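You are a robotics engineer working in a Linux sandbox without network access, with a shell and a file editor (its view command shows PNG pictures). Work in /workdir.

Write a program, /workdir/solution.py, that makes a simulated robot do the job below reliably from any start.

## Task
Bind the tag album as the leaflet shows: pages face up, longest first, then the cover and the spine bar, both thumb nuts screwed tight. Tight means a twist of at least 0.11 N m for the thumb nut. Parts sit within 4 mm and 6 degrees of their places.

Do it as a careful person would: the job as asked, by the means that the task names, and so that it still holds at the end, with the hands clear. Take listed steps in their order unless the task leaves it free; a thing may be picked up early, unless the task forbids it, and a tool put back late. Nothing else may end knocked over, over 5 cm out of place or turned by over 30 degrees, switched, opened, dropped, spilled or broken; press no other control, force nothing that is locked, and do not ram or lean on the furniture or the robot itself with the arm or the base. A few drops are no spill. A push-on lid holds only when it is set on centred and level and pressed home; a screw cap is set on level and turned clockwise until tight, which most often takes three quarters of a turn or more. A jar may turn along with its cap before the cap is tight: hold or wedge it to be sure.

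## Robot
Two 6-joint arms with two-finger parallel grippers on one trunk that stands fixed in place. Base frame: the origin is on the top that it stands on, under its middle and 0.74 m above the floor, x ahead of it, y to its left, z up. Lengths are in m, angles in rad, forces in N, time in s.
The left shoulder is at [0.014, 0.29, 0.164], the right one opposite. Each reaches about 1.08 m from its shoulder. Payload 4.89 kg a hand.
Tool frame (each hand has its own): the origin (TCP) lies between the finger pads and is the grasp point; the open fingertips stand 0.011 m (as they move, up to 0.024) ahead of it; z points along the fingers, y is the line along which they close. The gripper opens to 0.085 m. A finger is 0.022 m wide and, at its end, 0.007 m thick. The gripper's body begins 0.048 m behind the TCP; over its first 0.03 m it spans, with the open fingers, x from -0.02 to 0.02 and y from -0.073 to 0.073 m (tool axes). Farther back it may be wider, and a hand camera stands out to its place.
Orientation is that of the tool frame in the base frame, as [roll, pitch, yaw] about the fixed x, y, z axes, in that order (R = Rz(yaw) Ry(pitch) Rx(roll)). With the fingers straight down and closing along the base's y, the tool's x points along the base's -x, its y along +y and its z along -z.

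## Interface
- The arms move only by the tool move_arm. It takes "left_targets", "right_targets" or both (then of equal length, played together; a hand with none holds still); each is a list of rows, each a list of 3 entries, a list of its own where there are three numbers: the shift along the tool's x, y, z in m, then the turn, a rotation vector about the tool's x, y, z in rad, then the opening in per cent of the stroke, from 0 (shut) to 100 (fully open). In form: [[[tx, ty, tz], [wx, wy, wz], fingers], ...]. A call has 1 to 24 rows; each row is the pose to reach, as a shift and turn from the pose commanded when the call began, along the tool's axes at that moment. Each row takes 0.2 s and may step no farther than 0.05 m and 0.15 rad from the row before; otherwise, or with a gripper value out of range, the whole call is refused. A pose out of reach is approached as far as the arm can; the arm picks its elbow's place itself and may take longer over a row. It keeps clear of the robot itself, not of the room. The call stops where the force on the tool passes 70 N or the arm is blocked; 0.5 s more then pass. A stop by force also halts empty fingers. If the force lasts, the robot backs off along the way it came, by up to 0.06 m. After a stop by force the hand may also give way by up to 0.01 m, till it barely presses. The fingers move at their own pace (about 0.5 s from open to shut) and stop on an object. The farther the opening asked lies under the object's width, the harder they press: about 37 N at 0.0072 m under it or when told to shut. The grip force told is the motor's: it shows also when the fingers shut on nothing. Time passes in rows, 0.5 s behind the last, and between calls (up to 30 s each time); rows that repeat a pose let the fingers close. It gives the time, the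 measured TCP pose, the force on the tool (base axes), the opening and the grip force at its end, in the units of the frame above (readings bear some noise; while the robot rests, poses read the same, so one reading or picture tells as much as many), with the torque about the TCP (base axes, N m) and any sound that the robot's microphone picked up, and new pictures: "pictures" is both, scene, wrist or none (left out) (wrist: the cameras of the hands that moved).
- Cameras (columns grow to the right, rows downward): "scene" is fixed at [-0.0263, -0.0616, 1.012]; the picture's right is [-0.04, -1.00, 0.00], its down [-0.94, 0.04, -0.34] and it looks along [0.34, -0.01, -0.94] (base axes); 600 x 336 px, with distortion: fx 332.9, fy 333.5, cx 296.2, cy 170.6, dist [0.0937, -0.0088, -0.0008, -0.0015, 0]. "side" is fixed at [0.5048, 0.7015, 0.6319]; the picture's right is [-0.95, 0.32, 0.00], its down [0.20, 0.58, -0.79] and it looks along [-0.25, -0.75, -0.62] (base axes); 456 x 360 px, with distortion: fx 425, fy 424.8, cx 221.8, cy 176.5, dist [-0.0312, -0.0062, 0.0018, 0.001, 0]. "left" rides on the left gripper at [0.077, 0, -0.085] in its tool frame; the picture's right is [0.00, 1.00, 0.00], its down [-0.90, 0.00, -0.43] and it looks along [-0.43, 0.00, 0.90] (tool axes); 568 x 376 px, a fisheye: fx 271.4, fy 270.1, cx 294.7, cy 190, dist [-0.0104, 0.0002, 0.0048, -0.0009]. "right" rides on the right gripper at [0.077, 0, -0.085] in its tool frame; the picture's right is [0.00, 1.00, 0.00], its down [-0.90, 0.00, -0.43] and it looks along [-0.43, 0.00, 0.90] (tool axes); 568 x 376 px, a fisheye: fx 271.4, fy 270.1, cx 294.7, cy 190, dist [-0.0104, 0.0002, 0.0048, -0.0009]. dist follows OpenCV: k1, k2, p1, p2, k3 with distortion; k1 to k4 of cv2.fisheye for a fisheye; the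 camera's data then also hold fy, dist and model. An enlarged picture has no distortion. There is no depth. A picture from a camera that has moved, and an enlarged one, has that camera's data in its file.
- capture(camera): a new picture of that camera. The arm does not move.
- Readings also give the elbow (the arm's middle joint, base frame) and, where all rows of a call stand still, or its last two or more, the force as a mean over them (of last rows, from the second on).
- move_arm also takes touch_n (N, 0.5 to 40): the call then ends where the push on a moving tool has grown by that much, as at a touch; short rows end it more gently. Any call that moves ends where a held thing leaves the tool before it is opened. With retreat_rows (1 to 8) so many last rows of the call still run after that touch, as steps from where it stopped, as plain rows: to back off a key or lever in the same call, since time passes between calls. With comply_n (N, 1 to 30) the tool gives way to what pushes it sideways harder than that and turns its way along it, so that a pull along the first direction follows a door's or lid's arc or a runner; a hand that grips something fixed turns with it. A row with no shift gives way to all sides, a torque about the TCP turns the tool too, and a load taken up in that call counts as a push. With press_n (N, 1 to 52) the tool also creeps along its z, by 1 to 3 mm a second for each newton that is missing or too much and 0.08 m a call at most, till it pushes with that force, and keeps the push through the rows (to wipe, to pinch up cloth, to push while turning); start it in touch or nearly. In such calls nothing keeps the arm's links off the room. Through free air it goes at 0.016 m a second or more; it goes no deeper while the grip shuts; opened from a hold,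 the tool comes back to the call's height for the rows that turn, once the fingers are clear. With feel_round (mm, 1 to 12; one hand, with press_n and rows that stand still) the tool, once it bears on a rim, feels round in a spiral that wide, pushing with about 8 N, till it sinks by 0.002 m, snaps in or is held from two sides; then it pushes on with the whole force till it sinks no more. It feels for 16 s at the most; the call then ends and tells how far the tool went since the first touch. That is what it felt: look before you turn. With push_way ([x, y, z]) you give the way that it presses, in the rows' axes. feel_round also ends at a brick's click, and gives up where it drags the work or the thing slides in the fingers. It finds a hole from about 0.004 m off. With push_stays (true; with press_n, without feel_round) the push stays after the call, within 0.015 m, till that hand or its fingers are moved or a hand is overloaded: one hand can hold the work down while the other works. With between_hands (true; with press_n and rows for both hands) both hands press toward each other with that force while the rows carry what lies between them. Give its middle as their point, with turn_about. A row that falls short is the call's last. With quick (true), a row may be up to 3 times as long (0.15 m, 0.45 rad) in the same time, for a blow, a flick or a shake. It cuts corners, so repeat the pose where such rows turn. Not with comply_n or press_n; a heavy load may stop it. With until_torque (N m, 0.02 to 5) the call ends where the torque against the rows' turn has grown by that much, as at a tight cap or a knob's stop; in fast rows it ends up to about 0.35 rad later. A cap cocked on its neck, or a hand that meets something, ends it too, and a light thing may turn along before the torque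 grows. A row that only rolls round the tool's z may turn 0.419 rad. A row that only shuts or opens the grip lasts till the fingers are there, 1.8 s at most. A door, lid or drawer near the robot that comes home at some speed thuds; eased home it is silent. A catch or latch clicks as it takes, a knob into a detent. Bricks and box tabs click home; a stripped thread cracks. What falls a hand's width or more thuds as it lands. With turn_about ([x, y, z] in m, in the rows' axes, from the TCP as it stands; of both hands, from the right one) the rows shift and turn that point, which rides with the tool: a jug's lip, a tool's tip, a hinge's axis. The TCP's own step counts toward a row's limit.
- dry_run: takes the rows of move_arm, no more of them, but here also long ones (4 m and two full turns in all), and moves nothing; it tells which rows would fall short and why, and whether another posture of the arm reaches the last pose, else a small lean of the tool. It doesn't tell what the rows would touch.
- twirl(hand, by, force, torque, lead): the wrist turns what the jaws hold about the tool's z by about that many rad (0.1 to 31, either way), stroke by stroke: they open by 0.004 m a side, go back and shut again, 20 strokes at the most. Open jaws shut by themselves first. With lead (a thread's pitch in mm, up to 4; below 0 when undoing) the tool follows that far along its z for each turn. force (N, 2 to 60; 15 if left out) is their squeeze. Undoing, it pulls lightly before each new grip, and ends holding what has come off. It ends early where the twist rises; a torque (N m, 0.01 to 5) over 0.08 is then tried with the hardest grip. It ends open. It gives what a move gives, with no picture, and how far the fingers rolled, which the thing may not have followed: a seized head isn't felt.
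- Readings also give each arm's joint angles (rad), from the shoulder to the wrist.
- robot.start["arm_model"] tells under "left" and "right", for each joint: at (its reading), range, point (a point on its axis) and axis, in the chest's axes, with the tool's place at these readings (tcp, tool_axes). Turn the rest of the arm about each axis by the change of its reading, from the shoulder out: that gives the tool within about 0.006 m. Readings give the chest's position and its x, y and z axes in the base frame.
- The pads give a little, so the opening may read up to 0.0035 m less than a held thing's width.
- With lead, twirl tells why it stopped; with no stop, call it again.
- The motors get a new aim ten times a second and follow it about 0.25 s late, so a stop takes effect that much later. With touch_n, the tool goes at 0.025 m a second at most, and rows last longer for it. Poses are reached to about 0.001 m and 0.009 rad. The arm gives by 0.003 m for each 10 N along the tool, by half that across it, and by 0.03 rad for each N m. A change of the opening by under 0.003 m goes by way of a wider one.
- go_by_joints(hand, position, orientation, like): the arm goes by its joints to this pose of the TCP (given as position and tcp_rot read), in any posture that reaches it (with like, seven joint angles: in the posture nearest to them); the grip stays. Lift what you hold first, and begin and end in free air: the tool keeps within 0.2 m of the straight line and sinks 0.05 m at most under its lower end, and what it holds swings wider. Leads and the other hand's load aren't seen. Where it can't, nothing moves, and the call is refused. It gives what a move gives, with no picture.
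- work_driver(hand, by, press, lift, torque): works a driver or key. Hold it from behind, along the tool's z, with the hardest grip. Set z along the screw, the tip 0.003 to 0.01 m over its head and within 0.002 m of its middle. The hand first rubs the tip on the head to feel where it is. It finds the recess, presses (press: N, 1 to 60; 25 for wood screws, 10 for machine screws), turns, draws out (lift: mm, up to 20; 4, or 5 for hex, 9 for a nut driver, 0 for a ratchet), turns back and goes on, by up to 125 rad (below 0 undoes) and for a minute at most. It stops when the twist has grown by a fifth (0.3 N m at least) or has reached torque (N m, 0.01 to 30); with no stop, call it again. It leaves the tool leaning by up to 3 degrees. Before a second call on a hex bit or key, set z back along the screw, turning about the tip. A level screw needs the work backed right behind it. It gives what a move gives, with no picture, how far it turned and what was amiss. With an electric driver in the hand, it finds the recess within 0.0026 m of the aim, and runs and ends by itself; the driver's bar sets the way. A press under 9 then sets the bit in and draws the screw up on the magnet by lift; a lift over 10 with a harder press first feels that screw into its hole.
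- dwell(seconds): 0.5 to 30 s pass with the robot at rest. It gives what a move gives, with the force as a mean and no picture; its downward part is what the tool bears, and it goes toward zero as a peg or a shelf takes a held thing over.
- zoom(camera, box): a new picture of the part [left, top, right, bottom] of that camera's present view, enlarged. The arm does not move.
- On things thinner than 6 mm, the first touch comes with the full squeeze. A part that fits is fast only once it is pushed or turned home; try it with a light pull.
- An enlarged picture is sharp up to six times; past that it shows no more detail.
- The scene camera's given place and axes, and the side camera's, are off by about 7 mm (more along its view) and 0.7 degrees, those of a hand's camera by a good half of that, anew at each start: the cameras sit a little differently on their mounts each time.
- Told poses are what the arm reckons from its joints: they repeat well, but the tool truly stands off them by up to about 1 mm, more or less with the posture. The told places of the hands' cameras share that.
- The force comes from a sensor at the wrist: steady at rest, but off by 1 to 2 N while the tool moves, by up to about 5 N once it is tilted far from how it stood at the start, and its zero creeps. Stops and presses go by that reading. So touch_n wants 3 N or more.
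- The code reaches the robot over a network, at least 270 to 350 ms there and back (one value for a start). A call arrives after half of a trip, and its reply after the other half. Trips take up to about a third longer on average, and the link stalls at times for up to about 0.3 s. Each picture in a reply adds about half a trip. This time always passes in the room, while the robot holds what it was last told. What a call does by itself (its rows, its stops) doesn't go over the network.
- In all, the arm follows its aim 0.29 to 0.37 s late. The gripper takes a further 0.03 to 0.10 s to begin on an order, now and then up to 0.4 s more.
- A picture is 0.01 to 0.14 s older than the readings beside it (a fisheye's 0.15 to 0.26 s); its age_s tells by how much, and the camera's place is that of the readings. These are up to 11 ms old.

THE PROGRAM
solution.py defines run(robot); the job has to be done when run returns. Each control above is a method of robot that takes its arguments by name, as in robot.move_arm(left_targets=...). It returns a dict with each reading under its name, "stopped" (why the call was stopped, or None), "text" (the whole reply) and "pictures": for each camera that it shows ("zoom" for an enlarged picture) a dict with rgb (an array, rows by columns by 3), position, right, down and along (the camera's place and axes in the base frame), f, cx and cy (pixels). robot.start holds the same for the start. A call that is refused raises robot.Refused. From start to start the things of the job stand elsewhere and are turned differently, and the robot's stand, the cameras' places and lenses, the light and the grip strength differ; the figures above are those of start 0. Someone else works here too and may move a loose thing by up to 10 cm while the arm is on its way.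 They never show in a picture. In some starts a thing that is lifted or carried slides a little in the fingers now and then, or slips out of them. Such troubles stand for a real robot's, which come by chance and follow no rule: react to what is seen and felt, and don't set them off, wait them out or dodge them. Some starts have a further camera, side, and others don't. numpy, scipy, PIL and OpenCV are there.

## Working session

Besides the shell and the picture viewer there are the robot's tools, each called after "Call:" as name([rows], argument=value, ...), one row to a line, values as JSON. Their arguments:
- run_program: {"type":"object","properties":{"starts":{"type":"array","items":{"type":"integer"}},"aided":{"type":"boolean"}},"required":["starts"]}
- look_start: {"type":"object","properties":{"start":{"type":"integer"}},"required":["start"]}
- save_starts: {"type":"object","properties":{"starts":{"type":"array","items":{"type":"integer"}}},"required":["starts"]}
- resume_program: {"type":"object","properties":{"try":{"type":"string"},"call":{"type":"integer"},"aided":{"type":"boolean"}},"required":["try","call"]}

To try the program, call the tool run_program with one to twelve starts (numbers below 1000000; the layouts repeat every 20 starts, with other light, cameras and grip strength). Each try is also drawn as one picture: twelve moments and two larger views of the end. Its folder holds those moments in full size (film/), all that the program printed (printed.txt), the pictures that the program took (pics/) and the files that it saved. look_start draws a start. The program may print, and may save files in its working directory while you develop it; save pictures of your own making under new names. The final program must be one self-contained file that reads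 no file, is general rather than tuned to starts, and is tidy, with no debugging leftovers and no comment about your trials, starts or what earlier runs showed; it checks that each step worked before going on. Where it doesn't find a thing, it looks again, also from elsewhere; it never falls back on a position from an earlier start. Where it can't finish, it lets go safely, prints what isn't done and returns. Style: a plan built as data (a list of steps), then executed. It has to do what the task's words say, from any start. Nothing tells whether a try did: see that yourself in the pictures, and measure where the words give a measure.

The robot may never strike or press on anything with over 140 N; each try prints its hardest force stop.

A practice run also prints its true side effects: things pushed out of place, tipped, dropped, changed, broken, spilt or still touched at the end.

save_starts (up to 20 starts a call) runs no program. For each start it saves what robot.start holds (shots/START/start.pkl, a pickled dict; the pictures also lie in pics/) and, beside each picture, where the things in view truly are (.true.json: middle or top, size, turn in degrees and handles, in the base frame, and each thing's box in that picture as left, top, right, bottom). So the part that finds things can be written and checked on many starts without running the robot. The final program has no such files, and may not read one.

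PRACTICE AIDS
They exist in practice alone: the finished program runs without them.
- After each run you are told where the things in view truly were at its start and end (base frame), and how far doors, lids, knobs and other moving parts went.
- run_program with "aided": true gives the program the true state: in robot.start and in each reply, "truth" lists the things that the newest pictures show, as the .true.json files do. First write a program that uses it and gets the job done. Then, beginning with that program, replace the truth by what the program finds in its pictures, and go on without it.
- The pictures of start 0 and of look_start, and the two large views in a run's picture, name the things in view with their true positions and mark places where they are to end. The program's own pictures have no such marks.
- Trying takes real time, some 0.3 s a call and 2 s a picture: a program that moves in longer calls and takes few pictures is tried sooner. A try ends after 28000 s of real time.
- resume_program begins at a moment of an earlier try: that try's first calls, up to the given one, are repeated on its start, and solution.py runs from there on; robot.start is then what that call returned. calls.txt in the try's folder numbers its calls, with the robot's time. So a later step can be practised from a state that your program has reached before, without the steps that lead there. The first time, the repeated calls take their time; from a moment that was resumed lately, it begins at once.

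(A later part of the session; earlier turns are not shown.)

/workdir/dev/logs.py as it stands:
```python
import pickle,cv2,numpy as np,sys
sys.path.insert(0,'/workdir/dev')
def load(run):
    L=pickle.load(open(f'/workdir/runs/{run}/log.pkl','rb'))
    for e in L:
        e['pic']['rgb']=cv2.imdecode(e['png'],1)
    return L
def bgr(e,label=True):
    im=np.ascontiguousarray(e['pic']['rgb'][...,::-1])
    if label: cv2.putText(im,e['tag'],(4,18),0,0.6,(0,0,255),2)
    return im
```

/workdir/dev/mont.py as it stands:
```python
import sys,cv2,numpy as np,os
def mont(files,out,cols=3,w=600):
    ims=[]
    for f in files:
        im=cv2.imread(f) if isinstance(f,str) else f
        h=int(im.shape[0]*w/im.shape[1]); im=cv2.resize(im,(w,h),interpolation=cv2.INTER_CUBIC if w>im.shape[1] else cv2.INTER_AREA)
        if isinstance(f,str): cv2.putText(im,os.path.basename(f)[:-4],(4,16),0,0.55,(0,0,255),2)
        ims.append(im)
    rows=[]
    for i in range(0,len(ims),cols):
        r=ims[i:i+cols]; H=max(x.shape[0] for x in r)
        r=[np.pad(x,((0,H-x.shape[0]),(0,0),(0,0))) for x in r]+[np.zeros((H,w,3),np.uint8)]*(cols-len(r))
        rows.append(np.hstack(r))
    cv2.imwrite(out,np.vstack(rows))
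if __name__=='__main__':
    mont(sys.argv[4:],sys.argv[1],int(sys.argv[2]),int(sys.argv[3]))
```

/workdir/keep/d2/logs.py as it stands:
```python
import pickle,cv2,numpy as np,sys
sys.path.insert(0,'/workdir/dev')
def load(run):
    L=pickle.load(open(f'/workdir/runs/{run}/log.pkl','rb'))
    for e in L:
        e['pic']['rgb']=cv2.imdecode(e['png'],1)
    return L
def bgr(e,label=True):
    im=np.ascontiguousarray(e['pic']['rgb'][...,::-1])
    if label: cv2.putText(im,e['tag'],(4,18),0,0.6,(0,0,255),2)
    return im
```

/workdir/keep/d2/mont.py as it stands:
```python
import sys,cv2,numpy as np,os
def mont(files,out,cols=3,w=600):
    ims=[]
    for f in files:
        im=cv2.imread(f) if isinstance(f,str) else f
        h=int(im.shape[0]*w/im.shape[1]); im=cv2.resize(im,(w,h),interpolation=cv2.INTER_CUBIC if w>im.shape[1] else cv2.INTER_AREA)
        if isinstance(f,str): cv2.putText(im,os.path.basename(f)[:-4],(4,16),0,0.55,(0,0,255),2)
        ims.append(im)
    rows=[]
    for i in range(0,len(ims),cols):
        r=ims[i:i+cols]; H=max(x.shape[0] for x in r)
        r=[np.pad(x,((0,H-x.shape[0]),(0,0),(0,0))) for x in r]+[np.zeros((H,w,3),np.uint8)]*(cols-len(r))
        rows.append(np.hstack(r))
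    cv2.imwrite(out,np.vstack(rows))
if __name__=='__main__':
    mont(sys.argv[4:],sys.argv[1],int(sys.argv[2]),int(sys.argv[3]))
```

Call:
run_program(starts=[9000,9101,9206,9309,9410,9512,9615,9717,123455,654326,888890,40404], aided=false)

```text
start 9000: the program ran to its end; ended at 984 s after 433 calls; force stops 0; side effects: none; picture: runs/035_start9000/film.png
truly, at the start (base frame, m): album page middle [0.205, -0.17, 0.019], turned -90.0 degrees; album page middle [0.305, 0.26, 0.019], turned -90.0 degrees; album page middle [0.405, -0.17, 0.019], turned -90.0 degrees; album page middle [0.205, 0.26, 0.019], turned -90.0 degrees; album page middle [0.305, -0.17, 0.019], turned -90.0 degrees; album page middle [0.405, 0.26, 0.019], turned -90.0 degrees; album cover middle [0.39, 0.045, 0.019], turned -90.0 degrees; spine bar middle [0.195, 0.095, 0.019], turned 0.0 degrees; thumb nut middle [0.057, 0.08, 0.007], turned 95.0 degrees; thumb nut middle [0.221, -0.05, 0.015], turned 7.0 degrees; tag album leaflet middle [0.57, 0.045, 0.133], turned -90.0 degrees; orange paper pad middle [0.585, -0.47, 0.013], turned -89.0 degrees; green paper pad middle [0.585, -0.3, 0.008], turned -89.0 degrees; tag album board middle [0.305, 0.045, 0.009], turned -90.0 degrees; album back middle [0.275, 0.045, 0.031], turned -90.0 degrees; white paper pad middle [0.585, 0.39, 0.015], turned -91.0 degrees
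truly, at the end (base frame, m): album page middle [0.274, 0.048, 0.016], turned -90.0 degrees; album page middle [0.275, 0.054, 0.02], turned -90.0 degrees; album page middle [0.274, 0.059, 0.024], turned -90.0 degrees; album page middle [0.274, 0.064, 0.028], turned -90.0 degrees; album page middle [0.274, 0.069, 0.032], turned -90.0 degrees; album page middle [0.275, 0.074, 0.036], turned -90.0 degrees; album cover middle [0.275, 0.079, 0.04], turned -90.0 degrees; spine bar middle [0.275, 0.117, 0.044], turned -90.0 degrees; thumb nut middle [0.256, 0.117, 0.053], turned -30.0 degrees; thumb nut middle [0.292, 0.117, 0.053], turned 4.0 degrees; green paper pad middle [0.585, -0.3, 0.008], turned -89.0 degrees; tag album leaflet middle [0.57, 0.045, 0.133], turned -90.0 degrees; tag album board middle [0.305, 0.045, 0.009], turned -90.0 degrees; album back middle [0.274, 0.044, 0.031], turned -90.0 degrees; orange paper pad middle [0.585, -0.47, 0.013], turned -89.0 degrees
done: make room for one hand to work
done: calibrate the right hand's camera
done: find the parts
done: measure the back with the right hand
done: calibrate the left hand's camera
done: measure the back with the left hand
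done: put page 1 on the posts
done: put page 2 on the posts
done: put page 3 on the posts
done: put page 4 on the posts
done: put page 5 on the posts
done: put page 6 on the posts
done: put the cover on
done: put the spine bar on
done: screw the first nut tight
done: screw the second nut tight
done: check the first nut again
done: take the hand away

start 9101: the program ran to its end; ended at 980 s after 443 calls; force stops 0; side effects: none; picture: runs/035_start9101/film.png
truly, at the start (base frame, m): album page middle [0.255, -0.12, 0.019], turned -90.0 degrees; album page middle [0.355, 0.31, 0.019], turned -90.0 degrees; album page middle [0.455, -0.12, 0.019], turned -90.0 degrees; album page middle [0.255, 0.31, 0.019], turned -90.0 degrees; album page middle [0.355, -0.12, 0.019], turned -90.0 degrees; album page middle [0.455, 0.31, 0.019], turned -90.0 degrees; album cover middle [0.44, 0.095, 0.019], turned -90.0 degrees; spine bar middle [0.245, 0.145, 0.019], turned 0.0 degrees; thumb nut middle [0.134, -0.035, 0.007], turned 129.0 degrees; thumb nut middle [0.161, -0.108, 0.007], turned -83.0 degrees; tag album leaflet middle [0.62, 0.095, 0.133], turned -90.0 degrees; green paper pad middle [0.635, -0.25, 0.008], turned -90.0 degrees; tag album board middle [0.355, 0.095, 0.009], turned -90.0 degrees; white paper pad middle [0.635, 0.44, 0.015], turned -91.0 degrees; album back middle [0.325, 0.095, 0.031], turned -90.0 degrees; orange paper pad middle [0.635, -0.42, 0.013], turned -89.0 degrees
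truly, at the end (base frame, m): album page middle [0.325, 0.1, 0.016], turned -89.0 degrees; album page middle [0.326, 0.106, 0.02], turned -89.0 degrees; album page middle [0.326, 0.11, 0.024], turned -89.0 degrees; album page middle [0.326, 0.115, 0.028], turned -89.0 degrees; album page middle [0.325, 0.12, 0.032], turned -89.0 degrees; album page middle [0.326, 0.125, 0.036], turned -89.0 degrees; album cover middle [0.325, 0.131, 0.04], turned -89.0 degrees; spine bar middle [0.325, 0.169, 0.044], turned -90.0 degrees; thumb nut middle [0.307, 0.169, 0.053], turned -41.0 degrees; thumb nut middle [0.343, 0.169, 0.053], turned -134.0 degrees; green paper pad middle [0.635, -0.25, 0.008], turned -90.0 degrees; tag album board middle [0.355, 0.095, 0.009], turned -90.0 degrees; album back middle [0.325, 0.096, 0.031], turned -90.0 degrees; tag album leaflet middle [0.62, 0.095, 0.133], turned -90.0 degrees; orange paper pad middle [0.635, -0.42, 0.013], turned -89.0 degrees
done: make room for one hand to work
done: calibrate the right hand's camera
done: find the parts
done: measure the back with the right hand
done: calibrate the left hand's camera
done: measure the back with the left hand
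done: put page 1 on the posts
done: put page 2 on the posts
done: put page 3 on the posts
done: put page 4 on the posts
done: put page 5 on the posts
done: put page 6 on the posts
done: put the cover on
done: put the spine bar on
trouble (screw the first nut tight): the nut is no longer where it was
done: screw the first nut tight
done: screw the second nut tight
done: check the first nut again
done: take the hand away

start 9206: the program ran to its end; ended at 965 s after 442 calls; force stops 0; side effects: none; picture: runs/035_start9206/film.png
truly, at the start (base frame, m): album page middle [0.255, -0.12, 0.019], turned -90.0 degrees; album page middle [0.355, 0.31, 0.019], turned -90.0 degrees; album page middle [0.455, -0.12, 0.019], turned -90.0 degrees; album page middle [0.255, 0.31, 0.019], turned -90.0 degrees; album page middle [0.355, -0.12, 0.019], turned -90.0 degrees; album page middle [0.455, 0.31, 0.019], turned -90.0 degrees; album cover middle [0.44, 0.095, 0.019], turned -90.0 degrees; spine bar middle [0.245, 0.145, 0.019], turned 0.0 degrees; thumb nut middle [0.156, 0.169, 0.007], turned -85.0 degrees; thumb nut middle [0.185, -0.011, 0.01], turned -40.0 degrees; tag album leaflet middle [0.62, 0.095, 0.133], turned -90.0 degrees; tag album board middle [0.355, 0.095, 0.009], turned -90.0 degrees; album back middle [0.325, 0.095, 0.031], turned -90.0 degrees; green paper pad middle [0.635, -0.25, 0.008], turned -90.0 degrees; white paper pad middle [0.635, 0.44, 0.015], turned -91.0 degrees; orange paper pad middle [0.635, -0.42, 0.013], turned -89.0 degrees
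truly, at the end (base frame, m): album page middle [0.326, 0.101, 0.016], turned -90.0 degrees; album page middle [0.326, 0.106, 0.02], turned -90.0 degrees; album page middle [0.326, 0.111, 0.024], turned -90.0 degrees; album page middle [0.326, 0.115, 0.028], turned -90.0 degrees; album page middle [0.325, 0.121, 0.032], turned -90.0 degrees; album page middle [0.326, 0.126, 0.036], turned -90.0 degrees; album cover middle [0.325, 0.131, 0.04], turned -90.0 degrees; spine bar middle [0.325, 0.168, 0.044], turned -90.0 degrees; thumb nut middle [0.308, 0.169, 0.053], turned -123.0 degrees; thumb nut middle [0.344, 0.169, 0.053], turned -110.0 degrees; green paper pad middle [0.635, -0.25, 0.008], turned -90.0 degrees; tag album board middle [0.355, 0.095, 0.009], turned -90.0 degrees; album back middle [0.325, 0.096, 0.031], turned -90.0 degrees; tag album leaflet middle [0.62, 0.095, 0.133], turned -90.0 degrees; orange paper pad middle [0.635, -0.42, 0.013], turned -89.0 degrees
done: make room for one hand to work
done: calibrate the right hand's camera
done: find the parts
done: measure the back with the right hand
done: calibrate the left hand's camera
done: measure the back with the left hand
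done: put page 1 on the posts
done: put page 2 on the posts
done: put page 3 on the posts
done: put page 4 on the posts
done: put page 5 on the posts
done: put page 6 on the posts
done: put the cover on
done: put the spine bar on
trouble (screw the first nut tight): the nut is no longer where it was
done: screw the first nut tight
done: screw the second nut tight
done: check the first nut again
done: take the hand away

start 9309: the program ran to its end; ended at 863 s after 376 calls; force stops 0; side effects: none; picture: runs/035_start9309/film.png
truly, at the start (base frame, m): album page middle [0.205, -0.17, 0.019], turned -90.0 degrees; album page middle [0.305, 0.26, 0.019], turned -90.0 degrees; album page middle [0.405, -0.17, 0.019], turned -90.0 degrees; album page middle [0.205, 0.26, 0.019], turned -90.0 degrees; album page middle [0.305, -0.17, 0.019], turned -90.0 degrees; album page middle [0.405, 0.26, 0.019], turned -90.0 degrees; album cover middle [0.39, 0.045, 0.019], turned -90.0 degrees; spine bar middle [0.195, 0.095, 0.019], turned 0.0 degrees; thumb nut middle [0.248, 0.166, 0.015], turned -37.0 degrees; thumb nut middle [0.089, 0.009, 0.007], turned -154.0 degrees; tag album leaflet middle [0.572, 0.029, 0.133], turned -90.0 degrees; green paper pad middle [0.585, -0.3, 0.008], turned -89.0 degrees; white paper pad middle [0.585, 0.39, 0.015], turned -91.0 degrees; orange paper pad middle [0.585, -0.47, 0.013], turned -89.0 degrees; tag album board middle [0.305, 0.045, 0.009], turned -90.0 degrees; album back middle [0.275, 0.045, 0.031], turned -90.0 degrees
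truly, at the end (base frame, m): album page middle [0.275, 0.05, 0.016], turned -90.0 degrees; album page middle [0.275, 0.055, 0.02], turned -90.0 degrees; album page middle [0.276, 0.06, 0.024], turned -90.0 degrees; album page middle [0.275, 0.064, 0.028], turned -91.0 degrees; album page middle [0.275, 0.07, 0.032], turned -90.0 degrees; album page middle [0.275, 0.075, 0.036], turned -90.0 degrees; album cover middle [0.275, 0.08, 0.04], turned -90.0 degrees; spine bar middle [0.275, 0.118, 0.044], turned -90.0 degrees; thumb nut middle [0.293, 0.118, 0.053], turned -77.0 degrees; thumb nut middle [0.257, 0.118, 0.053], turned -69.0 degrees; tag album leaflet middle [0.572, 0.029, 0.133], turned -90.0 degrees; green paper pad middle [0.585, -0.3, 0.008], turned -89.0 degrees; tag album board middle [0.305, 0.045, 0.009], turned -90.0 degrees; album back middle [0.275, 0.045, 0.031], turned -90.0 degrees; orange paper pad middle [0.585, -0.47, 0.013], turned -89.0 degrees
done: make room for one hand to work
done: calibrate the right hand's camera
done: find the parts
done: measure the back with the right hand
done: calibrate the left hand's camera
done: measure the back with the left hand
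done: put page 1 on the posts
done: put page 2 on the posts
done: put page 3 on the posts
done: put page 4 on the posts
done: put page 5 on the posts
done: put page 6 on the posts
done: put the cover on
done: put the spine bar on
done: screw the first nut tight
done: screw the second nut tight
done: check the first nut again
done: take the hand away

start 9410: the program ran to its end; ended at 931 s after 445 calls; force stops 0; side effects: none; picture: runs/035_start9410/film.png
truly, at the start (base frame, m): album page middle [0.255, -0.12, 0.019], turned -90.0 degrees; album page middle [0.355, 0.31, 0.019], turned -90.0 degrees; album page middle [0.455, -0.12, 0.019], turned -90.0 degrees; album page middle [0.255, 0.31, 0.019], turned -90.0 degrees; album page middle [0.355, -0.12, 0.019], turned -90.0 degrees; album page middle [0.455, 0.31, 0.019], turned -90.0 degrees; album cover middle [0.44, 0.095, 0.019], turned -90.0 degrees; spine bar middle [0.245, 0.145, 0.019], turned 0.0 degrees; thumb nut middle [0.444, 0.225, 0.015], turned -48.0 degrees; thumb nut middle [0.182, 0.174, 0.009], turned -95.0 degrees; tag album leaflet middle [0.62, 0.095, 0.133], turned -90.0 degrees; orange paper pad middle [0.635, -0.42, 0.013], turned -89.0 degrees; green paper pad middle [0.635, -0.25, 0.008], turned -89.0 degrees; tag album board middle [0.355, 0.095, 0.009], turned -90.0 degrees; album back middle [0.325, 0.095, 0.031], turned -90.0 degrees; white paper pad middle [0.635, 0.44, 0.015], turned -91.0 degrees
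truly, at the end (base frame, m): album page middle [0.326, 0.099, 0.016], turned -90.0 degrees; album page middle [0.324, 0.104, 0.02], turned -91.0 degrees; album page middle [0.325, 0.11, 0.024], turned -91.0 degrees; album page middle [0.324, 0.115, 0.028], turned -91.0 degrees; album page middle [0.325, 0.12, 0.032], turned -91.0 degrees; album page middle [0.325, 0.125, 0.036], turned -91.0 degrees; album cover middle [0.324, 0.13, 0.04], turned -91.0 degrees; spine bar middle [0.325, 0.168, 0.044], turned -91.0 degrees; thumb nut middle [0.307, 0.168, 0.053], turned -133.0 degrees; thumb nut middle [0.343, 0.167, 0.053], turned 142.0 degrees; green paper pad middle [0.635, -0.25, 0.008], turned -89.0 degrees; tag album board middle [0.355, 0.095, 0.009], turned -90.0 degrees; album back middle [0.325, 0.095, 0.031], turned -90.0 degrees; tag album leaflet middle [0.62, 0.095, 0.133], turned -90.0 degrees; orange paper pad middle [0.635, -0.42, 0.013], turned -89.0 degrees
done: make room for one hand to work
done: calibrate the right hand's camera
done: find the parts
done: measure the back with the right hand
done: calibrate the left hand's camera
done: measure the back with the left hand
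done: put page 1 on the posts
done: put page 2 on the posts
done: put page 3 on the posts
done: put page 4 on the posts
done: put page 5 on the posts
done: put page 6 on the posts
done: put the cover on
done: put the spine bar on
done: screw the first nut tight
done: screw the second nut tight
done: check the first nut again
done: take the hand away

start 9512: the program ran to its end; ended at 944 s after 419 calls; force stops 0; side effects: none; picture: runs/035_start9512/film.png
truly, at the start (base frame, m): album page middle [0.255, -0.12, 0.019], turned -90.0 degrees; album page middle [0.355, 0.31, 0.019], turned -90.0 degrees; album page middle [0.455, -0.12, 0.019], turned -90.0 degrees; album page middle [0.255, 0.31, 0.019], turned -90.0 degrees; album page middle [0.355, -0.12, 0.019], turned -90.0 degrees; album page middle [0.455, 0.31, 0.019], turned -90.0 degrees; album cover middle [0.44, 0.095, 0.019], turned -90.0 degrees; spine bar middle [0.245, 0.145, 0.019], turned 0.0 degrees; thumb nut middle [0.186, -0.164, 0.007], turned -58.0 degrees; thumb nut middle [0.157, 0.118, 0.007], turned -158.0 degrees; tag album leaflet middle [0.62, 0.095, 0.133], turned -90.0 degrees; orange paper pad middle [0.635, -0.42, 0.013], turned -89.0 degrees; green paper pad middle [0.635, -0.25, 0.008], turned -90.0 degrees; tag album board middle [0.355, 0.095, 0.009], turned -90.0 degrees; album back middle [0.325, 0.095, 0.031], turned -90.0 degrees; white paper pad middle [0.635, 0.44, 0.015], turned -91.0 degrees
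truly, at the end (base frame, m): album page middle [0.325, 0.101, 0.016], turned -91.0 degrees; album page middle [0.326, 0.106, 0.02], turned -90.0 degrees; album page middle [0.326, 0.111, 0.024], turned -90.0 degrees; album page middle [0.326, 0.116, 0.028], turned -90.0 degrees; album page middle [0.326, 0.121, 0.032], turned -90.0 degrees; album page middle [0.326, 0.126, 0.036], turned -90.0 degrees; album cover middle [0.326, 0.131, 0.04], turned -90.0 degrees; spine bar middle [0.326, 0.169, 0.044], turned -90.0 degrees; thumb nut middle [0.344, 0.169, 0.053], turned 37.0 degrees; thumb nut middle [0.308, 0.169, 0.053], turned 162.0 degrees; green paper pad middle [0.635, -0.25, 0.008], turned -90.0 degrees; tag album board middle [0.355, 0.095, 0.009], turned -90.0 degrees; album back middle [0.325, 0.096, 0.031], turned -90.0 degrees; tag album leaflet middle [0.62, 0.095, 0.133], turned -90.0 degrees; orange paper pad middle [0.635, -0.42, 0.013], turned -89.0 degrees
done: make room for one hand to work
done: calibrate the right hand's camera
done: find the parts
done: measure the back with the right hand
done: calibrate the left hand's camera
done: measure the back with the left hand
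done: put page 1 on the posts
done: put page 2 on the posts
done: put page 3 on the posts
done: put page 4 on the posts
done: put page 5 on the posts
done: put page 6 on the posts
done: put the cover on
done: put the spine bar on
done: screw the first nut tight
done: screw the second nut tight
done: check the first nut again
done: take the hand away

start 9615: the program ran to its end; ended at 1040 s after 524 calls; force stops 0; side effects: none; picture: runs/035_start9615/film.png
truly, at the start (base frame, m): album page middle [0.205, -0.12, 0.019], turned -90.0 degrees; album page middle [0.305, 0.31, 0.019], turned -90.0 degrees; album page middle [0.405, -0.12, 0.019], turned -90.0 degrees; album page middle [0.205, 0.31, 0.019], turned -90.0 degrees; album page middle [0.305, -0.12, 0.019], turned -90.0 degrees; album page middle [0.405, 0.31, 0.019], turned -90.0 degrees; album cover middle [0.39, 0.095, 0.019], turned -90.0 degrees; spine bar middle [0.195, 0.145, 0.019], turned 0.0 degrees; thumb nut middle [0.131, 0.177, 0.009], turned -130.0 degrees; thumb nut middle [0.095, 0.105, 0.007], turned 31.0 degrees; tag album leaflet middle [0.57, 0.095, 0.133], turned -90.0 degrees; green paper pad middle [0.585, -0.25, 0.008], turned -89.0 degrees; orange paper pad middle [0.585, -0.42, 0.013], turned -89.0 degrees; white paper pad middle [0.585, 0.44, 0.015], turned -91.0 degrees; tag album board middle [0.305, 0.095, 0.009], turned -90.0 degrees; album back middle [0.275, 0.095, 0.031], turned -90.0 degrees
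truly, at the end (base frame, m): album page middle [0.277, 0.1, 0.016], turned -89.0 degrees; album page middle [0.277, 0.105, 0.02], turned -89.0 degrees; album page middle [0.276, 0.11, 0.024], turned -89.0 degrees; album page middle [0.277, 0.115, 0.028], turned -89.0 degrees; album page middle [0.277, 0.12, 0.032], turned -89.0 degrees; album page middle [0.277, 0.125, 0.036], turned -89.0 degrees; album cover middle [0.277, 0.13, 0.04], turned -89.0 degrees; spine bar middle [0.276, 0.168, 0.044], turned -91.0 degrees; thumb nut middle [0.294, 0.168, 0.053], turned 29.0 degrees; thumb nut middle [0.258, 0.168, 0.053], turned -45.0 degrees; green paper pad middle [0.585, -0.25, 0.008], turned -89.0 degrees; tag album leaflet middle [0.57, 0.095, 0.133], turned -90.0 degrees; orange paper pad middle [0.585, -0.42, 0.013], turned -89.0 degrees; tag album board middle [0.305, 0.095, 0.009], turned -90.0 degrees; album back middle [0.275, 0.095, 0.031], turned -90.0 degrees
done: make room for one hand to work
done: calibrate the right hand's camera
done: find the parts
done: measure the back with the right hand
done: calibrate the left hand's camera
done: measure the back with the left hand
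done: put page 1 on the posts
done: put page 2 on the posts
done: put page 3 on the posts
done: put page 4 on the posts
done: put page 5 on the posts
done: put page 6 on the posts
done: put the cover on
done: put the spine bar on
trouble (screw the first nut tight): the fingers have not caught the part
done: screw the first nut tight
done: screw the second nut tight
done: check the first nut again
done: take the hand away

start 9717: the program ran to its end; ended at 988 s after 436 calls; force stops 0; side effects: none; picture: runs/035_start9717/film.png
truly, at the start (base frame, m): album page middle [0.255, -0.22, 0.019], turned -90.0 degrees; album page middle [0.355, 0.21, 0.019], turned -90.0 degrees; album page middle [0.455, -0.22, 0.019], turned -90.0 degrees; album page middle [0.255, 0.21, 0.019], turned -90.0 degrees; album page middle [0.355, -0.22, 0.019], turned -90.0 degrees; album page middle [0.455, 0.21, 0.019], turned -90.0 degrees; album cover middle [0.44, -0.005, 0.019], turned -90.0 degrees; spine bar middle [0.245, 0.045, 0.019], turned 0.0 degrees; thumb nut middle [0.096, -0.005, 0.007], turned -20.0 degrees; thumb nut middle [0.087, 0.062, 0.007], turned -108.0 degrees; tag album leaflet middle [0.62, -0.005, 0.133], turned -90.0 degrees; orange paper pad middle [0.635, -0.52, 0.013], turned -89.0 degrees; green paper pad middle [0.635, -0.35, 0.008], turned -89.0 degrees; white paper pad middle [0.635, 0.34, 0.015], turned -91.0 degrees; tag album board middle [0.355, -0.005, 0.009], turned -90.0 degrees; album back middle [0.325, -0.005, 0.031], turned -90.0 degrees
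truly, at the end (base frame, m): album page middle [0.325, 0.001, 0.016], turned -90.0 degrees; album page middle [0.326, 0.006, 0.02], turned -90.0 degrees; album page middle [0.325, 0.011, 0.024], turned -90.0 degrees; album page middle [0.326, 0.016, 0.028], turned -90.0 degrees; album page middle [0.326, 0.021, 0.032], turned -90.0 degrees; album page middle [0.326, 0.026, 0.036], turned -90.0 degrees; album cover middle [0.325, 0.031, 0.04], turned -90.0 degrees; spine bar middle [0.325, 0.069, 0.044], turned 89.0 degrees; thumb nut middle [0.344, 0.069, 0.053], turned 26.0 degrees; thumb nut middle [0.308, 0.069, 0.053], turned 145.0 degrees; tag album board middle [0.355, -0.005, 0.009], turned -90.0 degrees; album back middle [0.325, -0.004, 0.031], turned -90.0 degrees; tag album leaflet middle [0.62, -0.005, 0.133], turned -90.0 degrees; green paper pad middle [0.635, -0.35, 0.008], turned -89.0 degrees
done: make room for one hand to work
done: calibrate the right hand's camera
done: find the parts
done: measure the back with the right hand
done: calibrate the left hand's camera
done: measure the back with the left hand
done: put page 1 on the posts
done: put page 2 on the posts
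done: put page 3 on the posts
done: put page 4 on the posts
done: put page 5 on the posts
done: put page 6 on the posts
done: put the cover on
done: put the spine bar on
done: screw the first nut tight
done: screw the second nut tight
done: check the first nut again
done: take the hand away

start 123455: the program ran to its end; ended at 1004 s after 531 calls; force stops 0; side effects: none; picture: runs/035_start123455/film.png
truly, at the start (base frame, m): album page middle [0.205, -0.12, 0.019], turned -90.0 degrees; album page middle [0.305, 0.31, 0.019], turned -90.0 degrees; album page middle [0.405, -0.12, 0.019], turned -90.0 degrees; album page middle [0.205, 0.31, 0.019], turned -90.0 degrees; album page middle [0.305, -0.12, 0.019], turned -90.0 degrees; album page middle [0.405, 0.31, 0.019], turned -90.0 degrees; album cover middle [0.39, 0.095, 0.019], turned -90.0 degrees; spine bar middle [0.195, 0.145, 0.019], turned 0.0 degrees; thumb nut middle [0.131, 0.177, 0.009], turned -131.0 degrees; thumb nut middle [0.095, 0.105, 0.007], turned 31.0 degrees; tag album leaflet middle [0.57, 0.095, 0.133], turned -90.0 degrees; green paper pad middle [0.585, -0.25, 0.008], turned -90.0 degrees; orange paper pad middle [0.585, -0.42, 0.013], turned -89.0 degrees; tag album board middle [0.305, 0.095, 0.009], turned -90.0 degrees; album back middle [0.275, 0.095, 0.031], turned -90.0 degrees; white paper pad middle [0.585, 0.44, 0.015], turned -91.0 degrees
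truly, at the end (base frame, m): album page middle [0.274, 0.099, 0.016], turned -90.0 degrees; album page middle [0.275, 0.103, 0.02], turned -90.0 degrees; album page middle [0.275, 0.109, 0.024], turned -90.0 degrees; album page middle [0.274, 0.114, 0.028], turned -91.0 degrees; album page middle [0.274, 0.119, 0.032], turned -91.0 degrees; album page middle [0.273, 0.124, 0.036], turned -91.0 degrees; album cover middle [0.273, 0.129, 0.04], turned -91.0 degrees; spine bar middle [0.274, 0.167, 0.044], turned -91.0 degrees; thumb nut middle [0.256, 0.167, 0.053], turned -17.0 degrees; thumb nut middle [0.292, 0.167, 0.053], turned -24.0 degrees; green paper pad middle [0.585, -0.25, 0.008], turned -90.0 degrees; tag album leaflet middle [0.57, 0.095, 0.133], turned -90.0 degrees; orange paper pad middle [0.585, -0.42, 0.013], turned -89.0 degrees; tag album board middle [0.305, 0.094, 0.009], turned -90.0 degrees; album back middle [0.274, 0.094, 0.031], turned -90.0 degrees
done: make room for one hand to work
done: calibrate the right hand's camera
done: find the parts
done: measure the back with the right hand
done: calibrate the left hand's camera
done: measure the back with the left hand
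done: put page 1 on the posts
done: put page 2 on the posts
done: put page 3 on the posts
done: put page 4 on the posts
done: put page 5 on the posts
done: put page 6 on the posts
done: put the cover on
done: put the spine bar on
done: screw the first nut tight
trouble (screw the second nut tight): a view of [ 0.49 -0.32  0.05] is out of the right hand's reach
trouble (screw the second nut tight): the part slipped out of the fingers
done: screw the second nut tight
done: check the first nut again
done: take the hand away

start 654326: the program ran to its end; ended at 958 s after 419 calls; force stops 0; side effects: none; picture: runs/035_start654326/film.png
truly, at the start (base frame, m): album page middle [0.255, -0.12, 0.019], turned -90.0 degrees; album page middle [0.355, 0.31, 0.019], turned -90.0 degrees; album page middle [0.455, -0.12, 0.019], turned -90.0 degrees; album page middle [0.255, 0.31, 0.019], turned -90.0 degrees; album page middle [0.355, -0.12, 0.019], turned -90.0 degrees; album page middle [0.455, 0.31, 0.019], turned -90.0 degrees; album cover middle [0.44, 0.095, 0.019], turned -90.0 degrees; spine bar middle [0.245, 0.145, 0.019], turned 0.0 degrees; thumb nut middle [0.156, 0.169, 0.007], turned -85.0 degrees; thumb nut middle [0.185, -0.011, 0.01], turned -40.0 degrees; tag album leaflet middle [0.62, 0.095, 0.133], turned -90.0 degrees; tag album board middle [0.355, 0.095, 0.009], turned -90.0 degrees; green paper pad middle [0.635, -0.25, 0.008], turned -90.0 degrees; album back middle [0.325, 0.095, 0.031], turned -90.0 degrees; white paper pad middle [0.635, 0.44, 0.015], turned -91.0 degrees; orange paper pad middle [0.635, -0.42, 0.013], turned -89.0 degrees
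truly, at the end (base frame, m): album page middle [0.325, 0.099, 0.016], turned -90.0 degrees; album page middle [0.324, 0.104, 0.02], turned -90.0 degrees; album page middle [0.325, 0.109, 0.024], turned -91.0 degrees; album page middle [0.325, 0.115, 0.028], turned -90.0 degrees; album page middle [0.324, 0.12, 0.032], turned -90.0 degrees; album page middle [0.325, 0.125, 0.036], turned -90.0 degrees; album cover middle [0.325, 0.129, 0.04], turned -90.0 degrees; spine bar middle [0.325, 0.167, 0.044], turned -90.0 degrees; thumb nut middle [0.307, 0.168, 0.053], turned -124.0 degrees; thumb nut middle [0.343, 0.167, 0.053], turned 63.0 degrees; green paper pad middle [0.635, -0.25, 0.008], turned -90.0 degrees; tag album board middle [0.355, 0.095, 0.009], turned -90.0 degrees; album back middle [0.325, 0.095, 0.031], turned -90.0 degrees; tag album leaflet middle [0.62, 0.095, 0.133], turned -90.0 degrees; orange paper pad middle [0.635, -0.42, 0.013], turned -89.0 degrees
done: make room for one hand to work
done: calibrate the right hand's camera
done: find the parts
done: measure the back with the right hand
done: calibrate the left hand's camera
done: measure the back with the left hand
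done: put page 1 on the posts
done: put page 2 on the posts
done: put page 3 on the posts
done: put page 4 on the posts
done: put page 5 on the posts
done: put page 6 on the posts
done: put the cover on
done: put the spine bar on
done: screw the first nut tight
done: screw the second nut tight
done: check the first nut again
done: take the hand away

start 888890: the program ran to its end; ended at 945 s after 422 calls; force stops 0; side effects: none; picture: runs/035_start888890/film.png
truly, at the start (base frame, m): album page middle [0.255, -0.12, 0.019], turned -90.0 degrees; album page middle [0.355, 0.31, 0.019], turned -90.0 degrees; album page middle [0.455, -0.12, 0.019], turned -90.0 degrees; album page middle [0.255, 0.31, 0.019], turned -90.0 degrees; album page middle [0.355, -0.12, 0.019], turned -90.0 degrees; album page middle [0.455, 0.31, 0.019], turned -90.0 degrees; album cover middle [0.44, 0.095, 0.019], turned -90.0 degrees; spine bar middle [0.245, 0.145, 0.019], turned 0.0 degrees; thumb nut middle [0.444, 0.225, 0.015], turned -48.0 degrees; thumb nut middle [0.182, 0.174, 0.009], turned -95.0 degrees; tag album leaflet middle [0.62, 0.095, 0.133], turned -90.0 degrees; white paper pad middle [0.635, 0.44, 0.015], turned -91.0 degrees; green paper pad middle [0.635, -0.25, 0.008], turned -90.0 degrees; orange paper pad middle [0.635, -0.42, 0.013], turned -89.0 degrees; tag album board middle [0.355, 0.095, 0.009], turned -90.0 degrees; album back middle [0.325, 0.095, 0.031], turned -90.0 degrees
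truly, at the end (base frame, m): album page middle [0.325, 0.101, 0.016], turned -90.0 degrees; album page middle [0.326, 0.105, 0.02], turned -90.0 degrees; album page middle [0.326, 0.111, 0.024], turned -90.0 degrees; album page middle [0.326, 0.115, 0.028], turned -90.0 degrees; album page middle [0.326, 0.12, 0.032], turned -90.0 degrees; album page middle [0.326, 0.126, 0.036], turned -89.0 degrees; album cover middle [0.326, 0.131, 0.04], turned -89.0 degrees; spine bar middle [0.326, 0.169, 0.044], turned -89.0 degrees; thumb nut middle [0.308, 0.169, 0.053], turned -103.0 degrees; thumb nut middle [0.344, 0.168, 0.053], turned -86.0 degrees; green paper pad middle [0.635, -0.25, 0.008], turned -90.0 degrees; tag album board middle [0.355, 0.095, 0.009], turned -90.0 degrees; album back middle [0.325, 0.096, 0.031], turned -90.0 degrees; tag album leaflet middle [0.62, 0.095, 0.133], turned -90.0 degrees; orange paper pad middle [0.635, -0.42, 0.013], turned -89.0 degrees
done: make room for one hand to work
done: calibrate the right hand's camera
done: find the parts
done: measure the back with the right hand
done: calibrate the left hand's camera
done: measure the back with the left hand
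done: put page 1 on the posts
done: put page 2 on the posts
done: put page 3 on the posts
done: put page 4 on the posts
done: put page 5 on the posts
done: put page 6 on the posts
done: put the cover on
done: put the spine bar on
done: screw the first nut tight
done: screw the second nut tight
done: check the first nut again
done: take the hand away

start 40404: the program ran to its end; ended at 920 s after 401 calls; force stops 0; side effects: none; picture: runs/035_start40404/film.png
truly, at the start (base frame, m): album page middle [0.255, -0.12, 0.019], turned -90.0 degrees; album page middle [0.355, 0.31, 0.019], turned -90.0 degrees; album page middle [0.455, -0.12, 0.019], turned -90.0 degrees; album page middle [0.255, 0.31, 0.019], turned -90.0 degrees; album page middle [0.355, -0.12, 0.019], turned -90.0 degrees; album page middle [0.455, 0.31, 0.019], turned -90.0 degrees; album cover middle [0.44, 0.095, 0.019], turned -90.0 degrees; spine bar middle [0.245, 0.145, 0.019], turned 0.0 degrees; thumb nut middle [0.146, 0.087, 0.007], turned -102.0 degrees; thumb nut middle [0.213, 0.053, 0.015], turned 6.0 degrees; green paper pad middle [0.635, -0.25, 0.008], turned -90.0 degrees; tag album leaflet middle [0.62, 0.095, 0.133], turned -90.0 degrees; orange paper pad middle [0.635, -0.42, 0.013], turned -89.0 degrees; tag album board middle [0.355, 0.095, 0.009], turned -90.0 degrees; album back middle [0.325, 0.095, 0.031], turned -90.0 degrees; white paper pad middle [0.635, 0.44, 0.015], turned -91.0 degrees
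truly, at the end (base frame, m): album page middle [0.325, 0.1, 0.016], turned -91.0 degrees; album page middle [0.325, 0.105, 0.02], turned -90.0 degrees; album page middle [0.325, 0.111, 0.024], turned -91.0 degrees; album page middle [0.325, 0.116, 0.028], turned -91.0 degrees; album page middle [0.325, 0.121, 0.032], turned -91.0 degrees; album page middle [0.325, 0.126, 0.036], turned -91.0 degrees; album cover middle [0.325, 0.131, 0.04], turned -91.0 degrees; spine bar middle [0.325, 0.168, 0.044], turned -91.0 degrees; thumb nut middle [0.307, 0.168, 0.053], turned -142.0 degrees; thumb nut middle [0.343, 0.168, 0.053], turned -2.0 degrees; green paper pad middle [0.635, -0.25, 0.008], turned -90.0 degrees; tag album board middle [0.355, 0.095, 0.009], turned -90.0 degrees; album back middle [0.325, 0.095, 0.031], turned -90.0 degrees; tag album leaflet middle [0.62, 0.095, 0.133], turned -90.0 degrees; orange paper pad middle [0.635, -0.42, 0.013], turned -89.0 degrees
done: make room for one hand to work
done: calibrate the right hand's camera
done: find the parts
done: measure the back with the right hand
done: calibrate the left hand's camera
done: measure the back with the left hand
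done: put page 1 on the posts
done: put page 2 on the posts
done: put page 3 on the posts
done: put page 4 on the posts
done: put page 5 on the posts
done: put page 6 on the posts
done: put the cover on
done: put the spine bar on
done: screw the first nut tight
done: screw the second nut tight
done: check the first nut again
done: take the hand away
```

```bash
cd /workdir && python3 - <<'E'
import glob,cv2,sys,os
sys.path.insert(0,'dev')
from mont import mont
ims=[]
for d in sorted(glob.glob('runs/033_*')+glob.glob('runs/035_*')):
    f=sorted(glob.glob(d+'/pics/*_zoom.png'))[-3]
    im=cv2.resize(cv2.imread(f),(360,360)); cv2.putText(im,d.split('start')[1],(4,26),0,0.9,(0,0,255),2); ims.append(im)
mont(ims,'/tmp/m2.png',8,190)
E
ls runs/035_start123455/pics | grep png | tail -48 | tr '\n' ' '; grep -h trouble runs/033_*/printed.txt runs/035_*/printed.txt | sed 's/.*): //' | sort | uniq -c; grep -l trouble runs/033_*/printed.txt runs/035_*/printed.txt | wc -l
```

```text
276_zoom.png 280_zoom.png 289_zoom.png 310_zoom.png 311_zoom.png 312_zoom.png 317_zoom.png 321_zoom.png 343_zoom.png 358_zoom.png 359_zoom.png 362_zoom.png 363_zoom.png 366_zoom.png 370_zoom.png 371_zoom.png 374_zoom.png 377_zoom.png 380_zoom.png 383_zoom.png 385_zoom.png 387_zoom.png 388_zoom.png 391_zoom.png 394_zoom.png 397_zoom.png 398_zoom.png 401_zoom.png 405_zoom.png 408_zoom.png 409_zoom.png 476_zoom.png 489_zoom.png 491_zoom.png 492_zoom.png 495_zoom.png 496_zoom.png 500_zoom.png 509_zoom.png 515_zoom.png 516_zoom.png 517_zoom.png 522_zoom.png 526_zoom.png 548_zoom.png 563_zoom.png 564_zoom.png 565_zoom.png       1 a view of [ 0.49 -0.32  0.05] is out of the right hand's reach
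      3 the fingers have not caught the part
      3 the nut is no longer where it was
      4 the part slipped out of the fingers
9
```

View /tmp/m2.png

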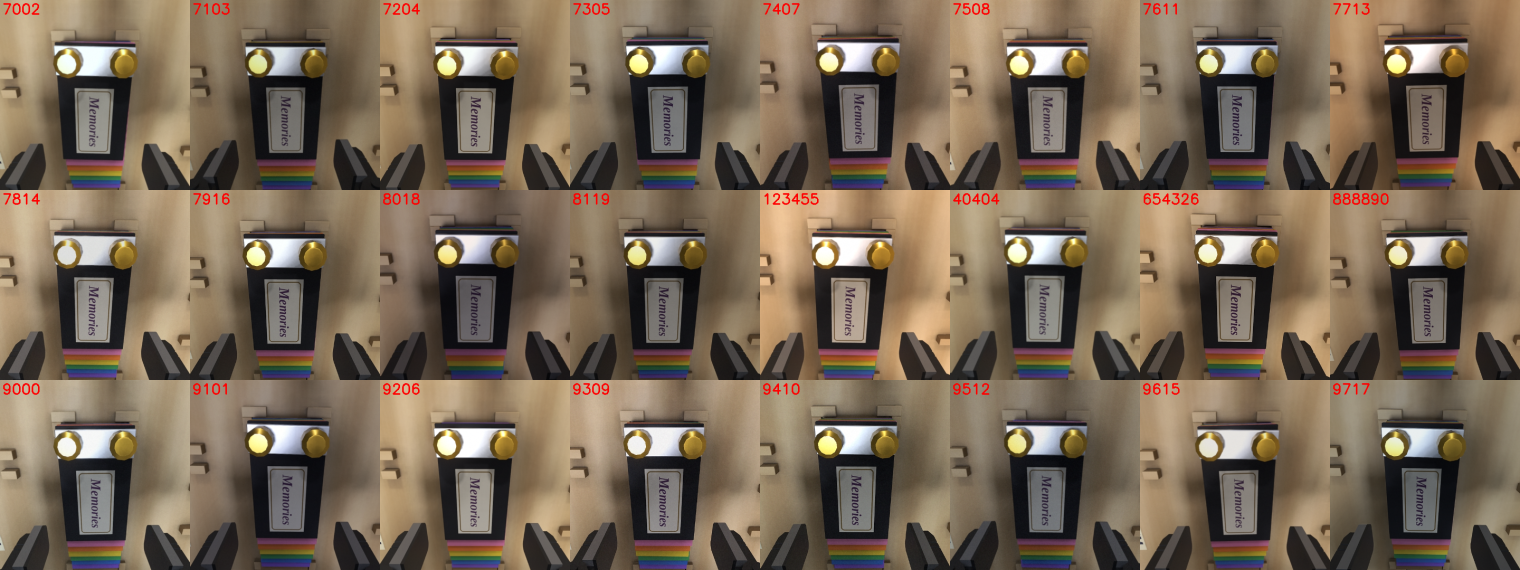

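View /workdir/runs/035_start123455/film.png

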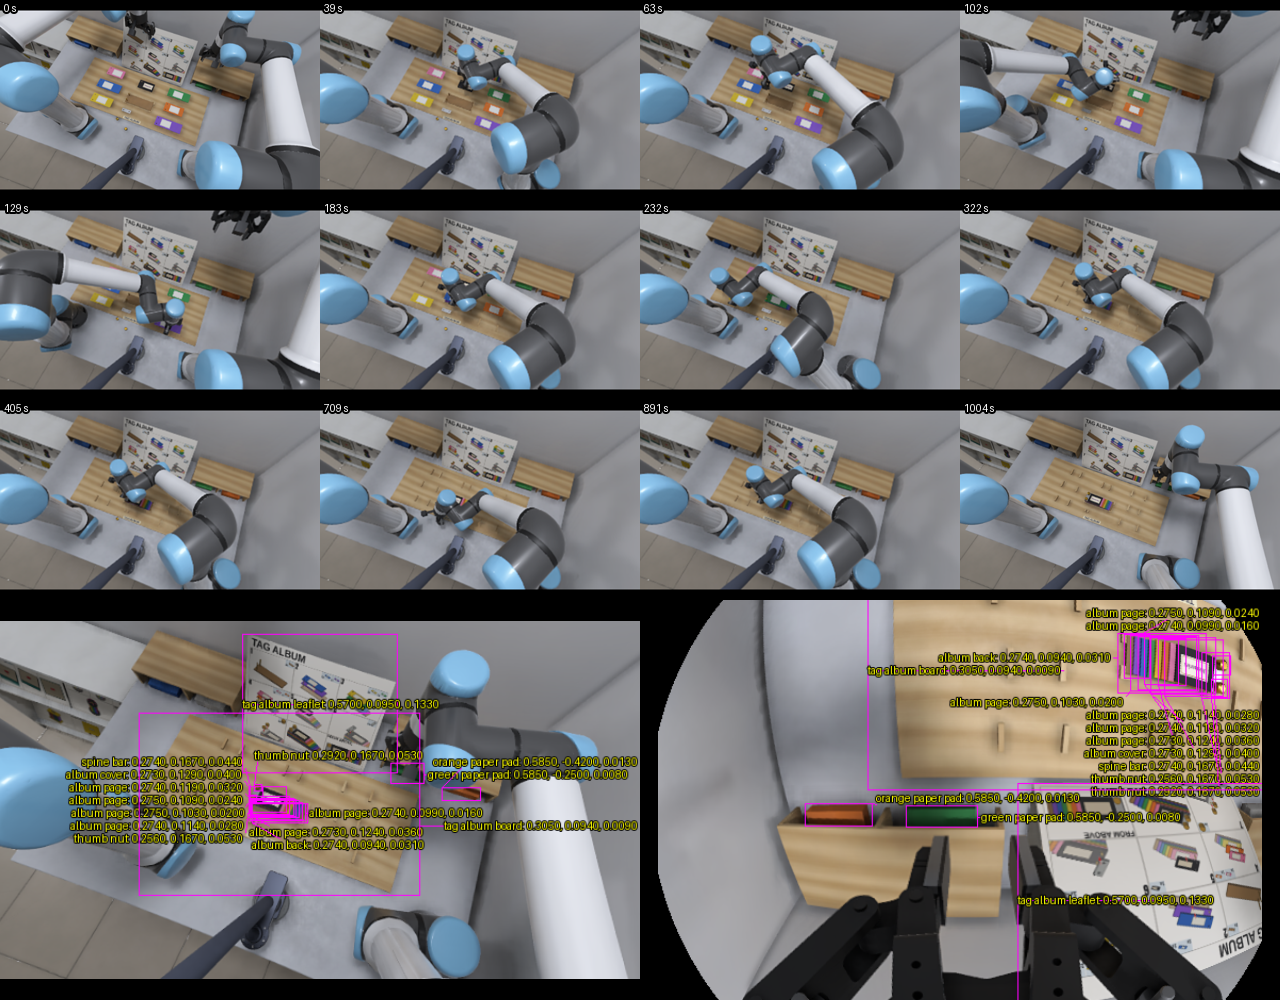

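```bash
cd /workdir && P=runs/035_start123455/pics; python3 dev/mont.py /tmp/m3.png 7 210 $P/{358,362,363,366,370,371,374,377,380,383,385,387,388,391,394,397,398,401,405,408,409,476,489,491,495,496,500,509}_zoom.png
```

```text
(no output)
```

View /tmp/m3.png

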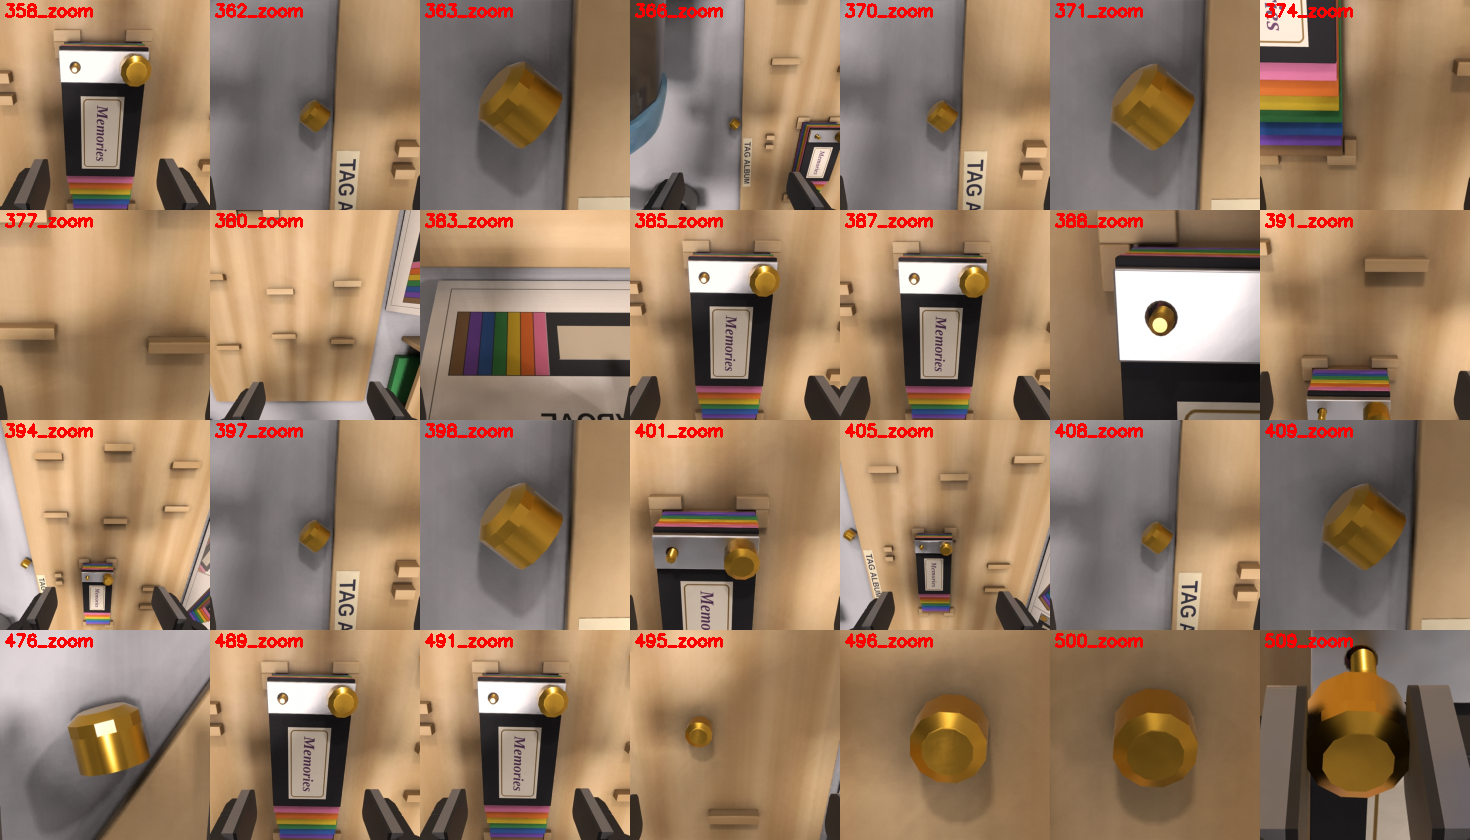

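```bash
cd /workdir && cat dev/lab.py | head -60; cat runs/035_start123455/pics/363_zoom.json | head -c 900
```

```text
import sys,glob; sys.path.insert(0,'/workdir/dev')
from logs import *; from mont import mont
for f in sorted(glob.glob('/workdir/dev/p[12]*.py')): exec(compile(open(f).read(),f,'exec'))
np.set_printoptions(precision=4,suppress=True,linewidth=170)
def view(e,err=None):
    return View(e['pic'],err or ORIGIN,Pose(*e['tool']),e['width'])
def draw(v,edges,pose,im=None,col=(0,255,0),k=2):
    if im is None: im=cv2.resize(np.ascontiguousarray(v.rgb[...,::-1]),None,fx=k,fy=k,interpolation=cv2.INTER_CUBIC)
    r=match_edges(edges,pose,v,0.3*MM)
    if r is None: return im
    for p,w in zip(v.project(pose.at(r[0])),r[3]):
        cv2.circle(im,tuple(int(x) for x in np.round(((p+0.5)*k-0.5)*16)),20,col if w>0.4 else (0,0,255),-1,cv2.LINE_AA,4)
    return im
def things(e,name,size=None): return [t for t in e['truth'] if t['name']==name and (size is None or t['size'][0]==size)]
def show(P): return f"{(P.p*1000).round(2)} hd {np.degrees(P.heading):.2f} n {np.degrees(P.R[:2,2]).round(2)}"
import json
def plain(run,n,opening=0.085):
    d=json.load(open(f'/workdir/runs/{run}/pics/{n:03d}_zoom.json')); d['rgb']=cv2.imread(f'/workdir/runs/{run}/pics/{n:03d}_zoom.png')[...,::-1].copy()
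    return View(d,ORIGIN,Pose(np.array(d['position'])+[0,0,1.0],np.eye(3)@turn([0,-np.pi/2,0])),0.5)
MOUNT=Pose(np.array([0.077,0,-0.085]),turn(rotvec(np.column_stack([[0,1,0],[-0.9023,0,-0.4312],[-0.4312,0,0.9023]]))))
def plain(run,n,opening=0.085):
    d=json.load(open(f'/workdir/runs/{run}/pics/{n:03d}_zoom.json')); d['rgb']=cv2.imread(f'/workdir/runs/{run}/pics/{n:03d}_zoom.png')[...,::-1].copy()
    v=View(d,ORIGIN,ORIGIN,opening); v.tool=v.told@MOUNT.inverse(); return v
{"position": [0.1286, 0.25, 0.1793], "right": [1.0, 0.0064, -0.002], "down": [0.0066, -0.902, 0.4317], "along": [0.001, -0.4317, -0.902], "f": 2118.9, "cx": 201.9, "cy": 339.1, "age_s": 0.192}
```

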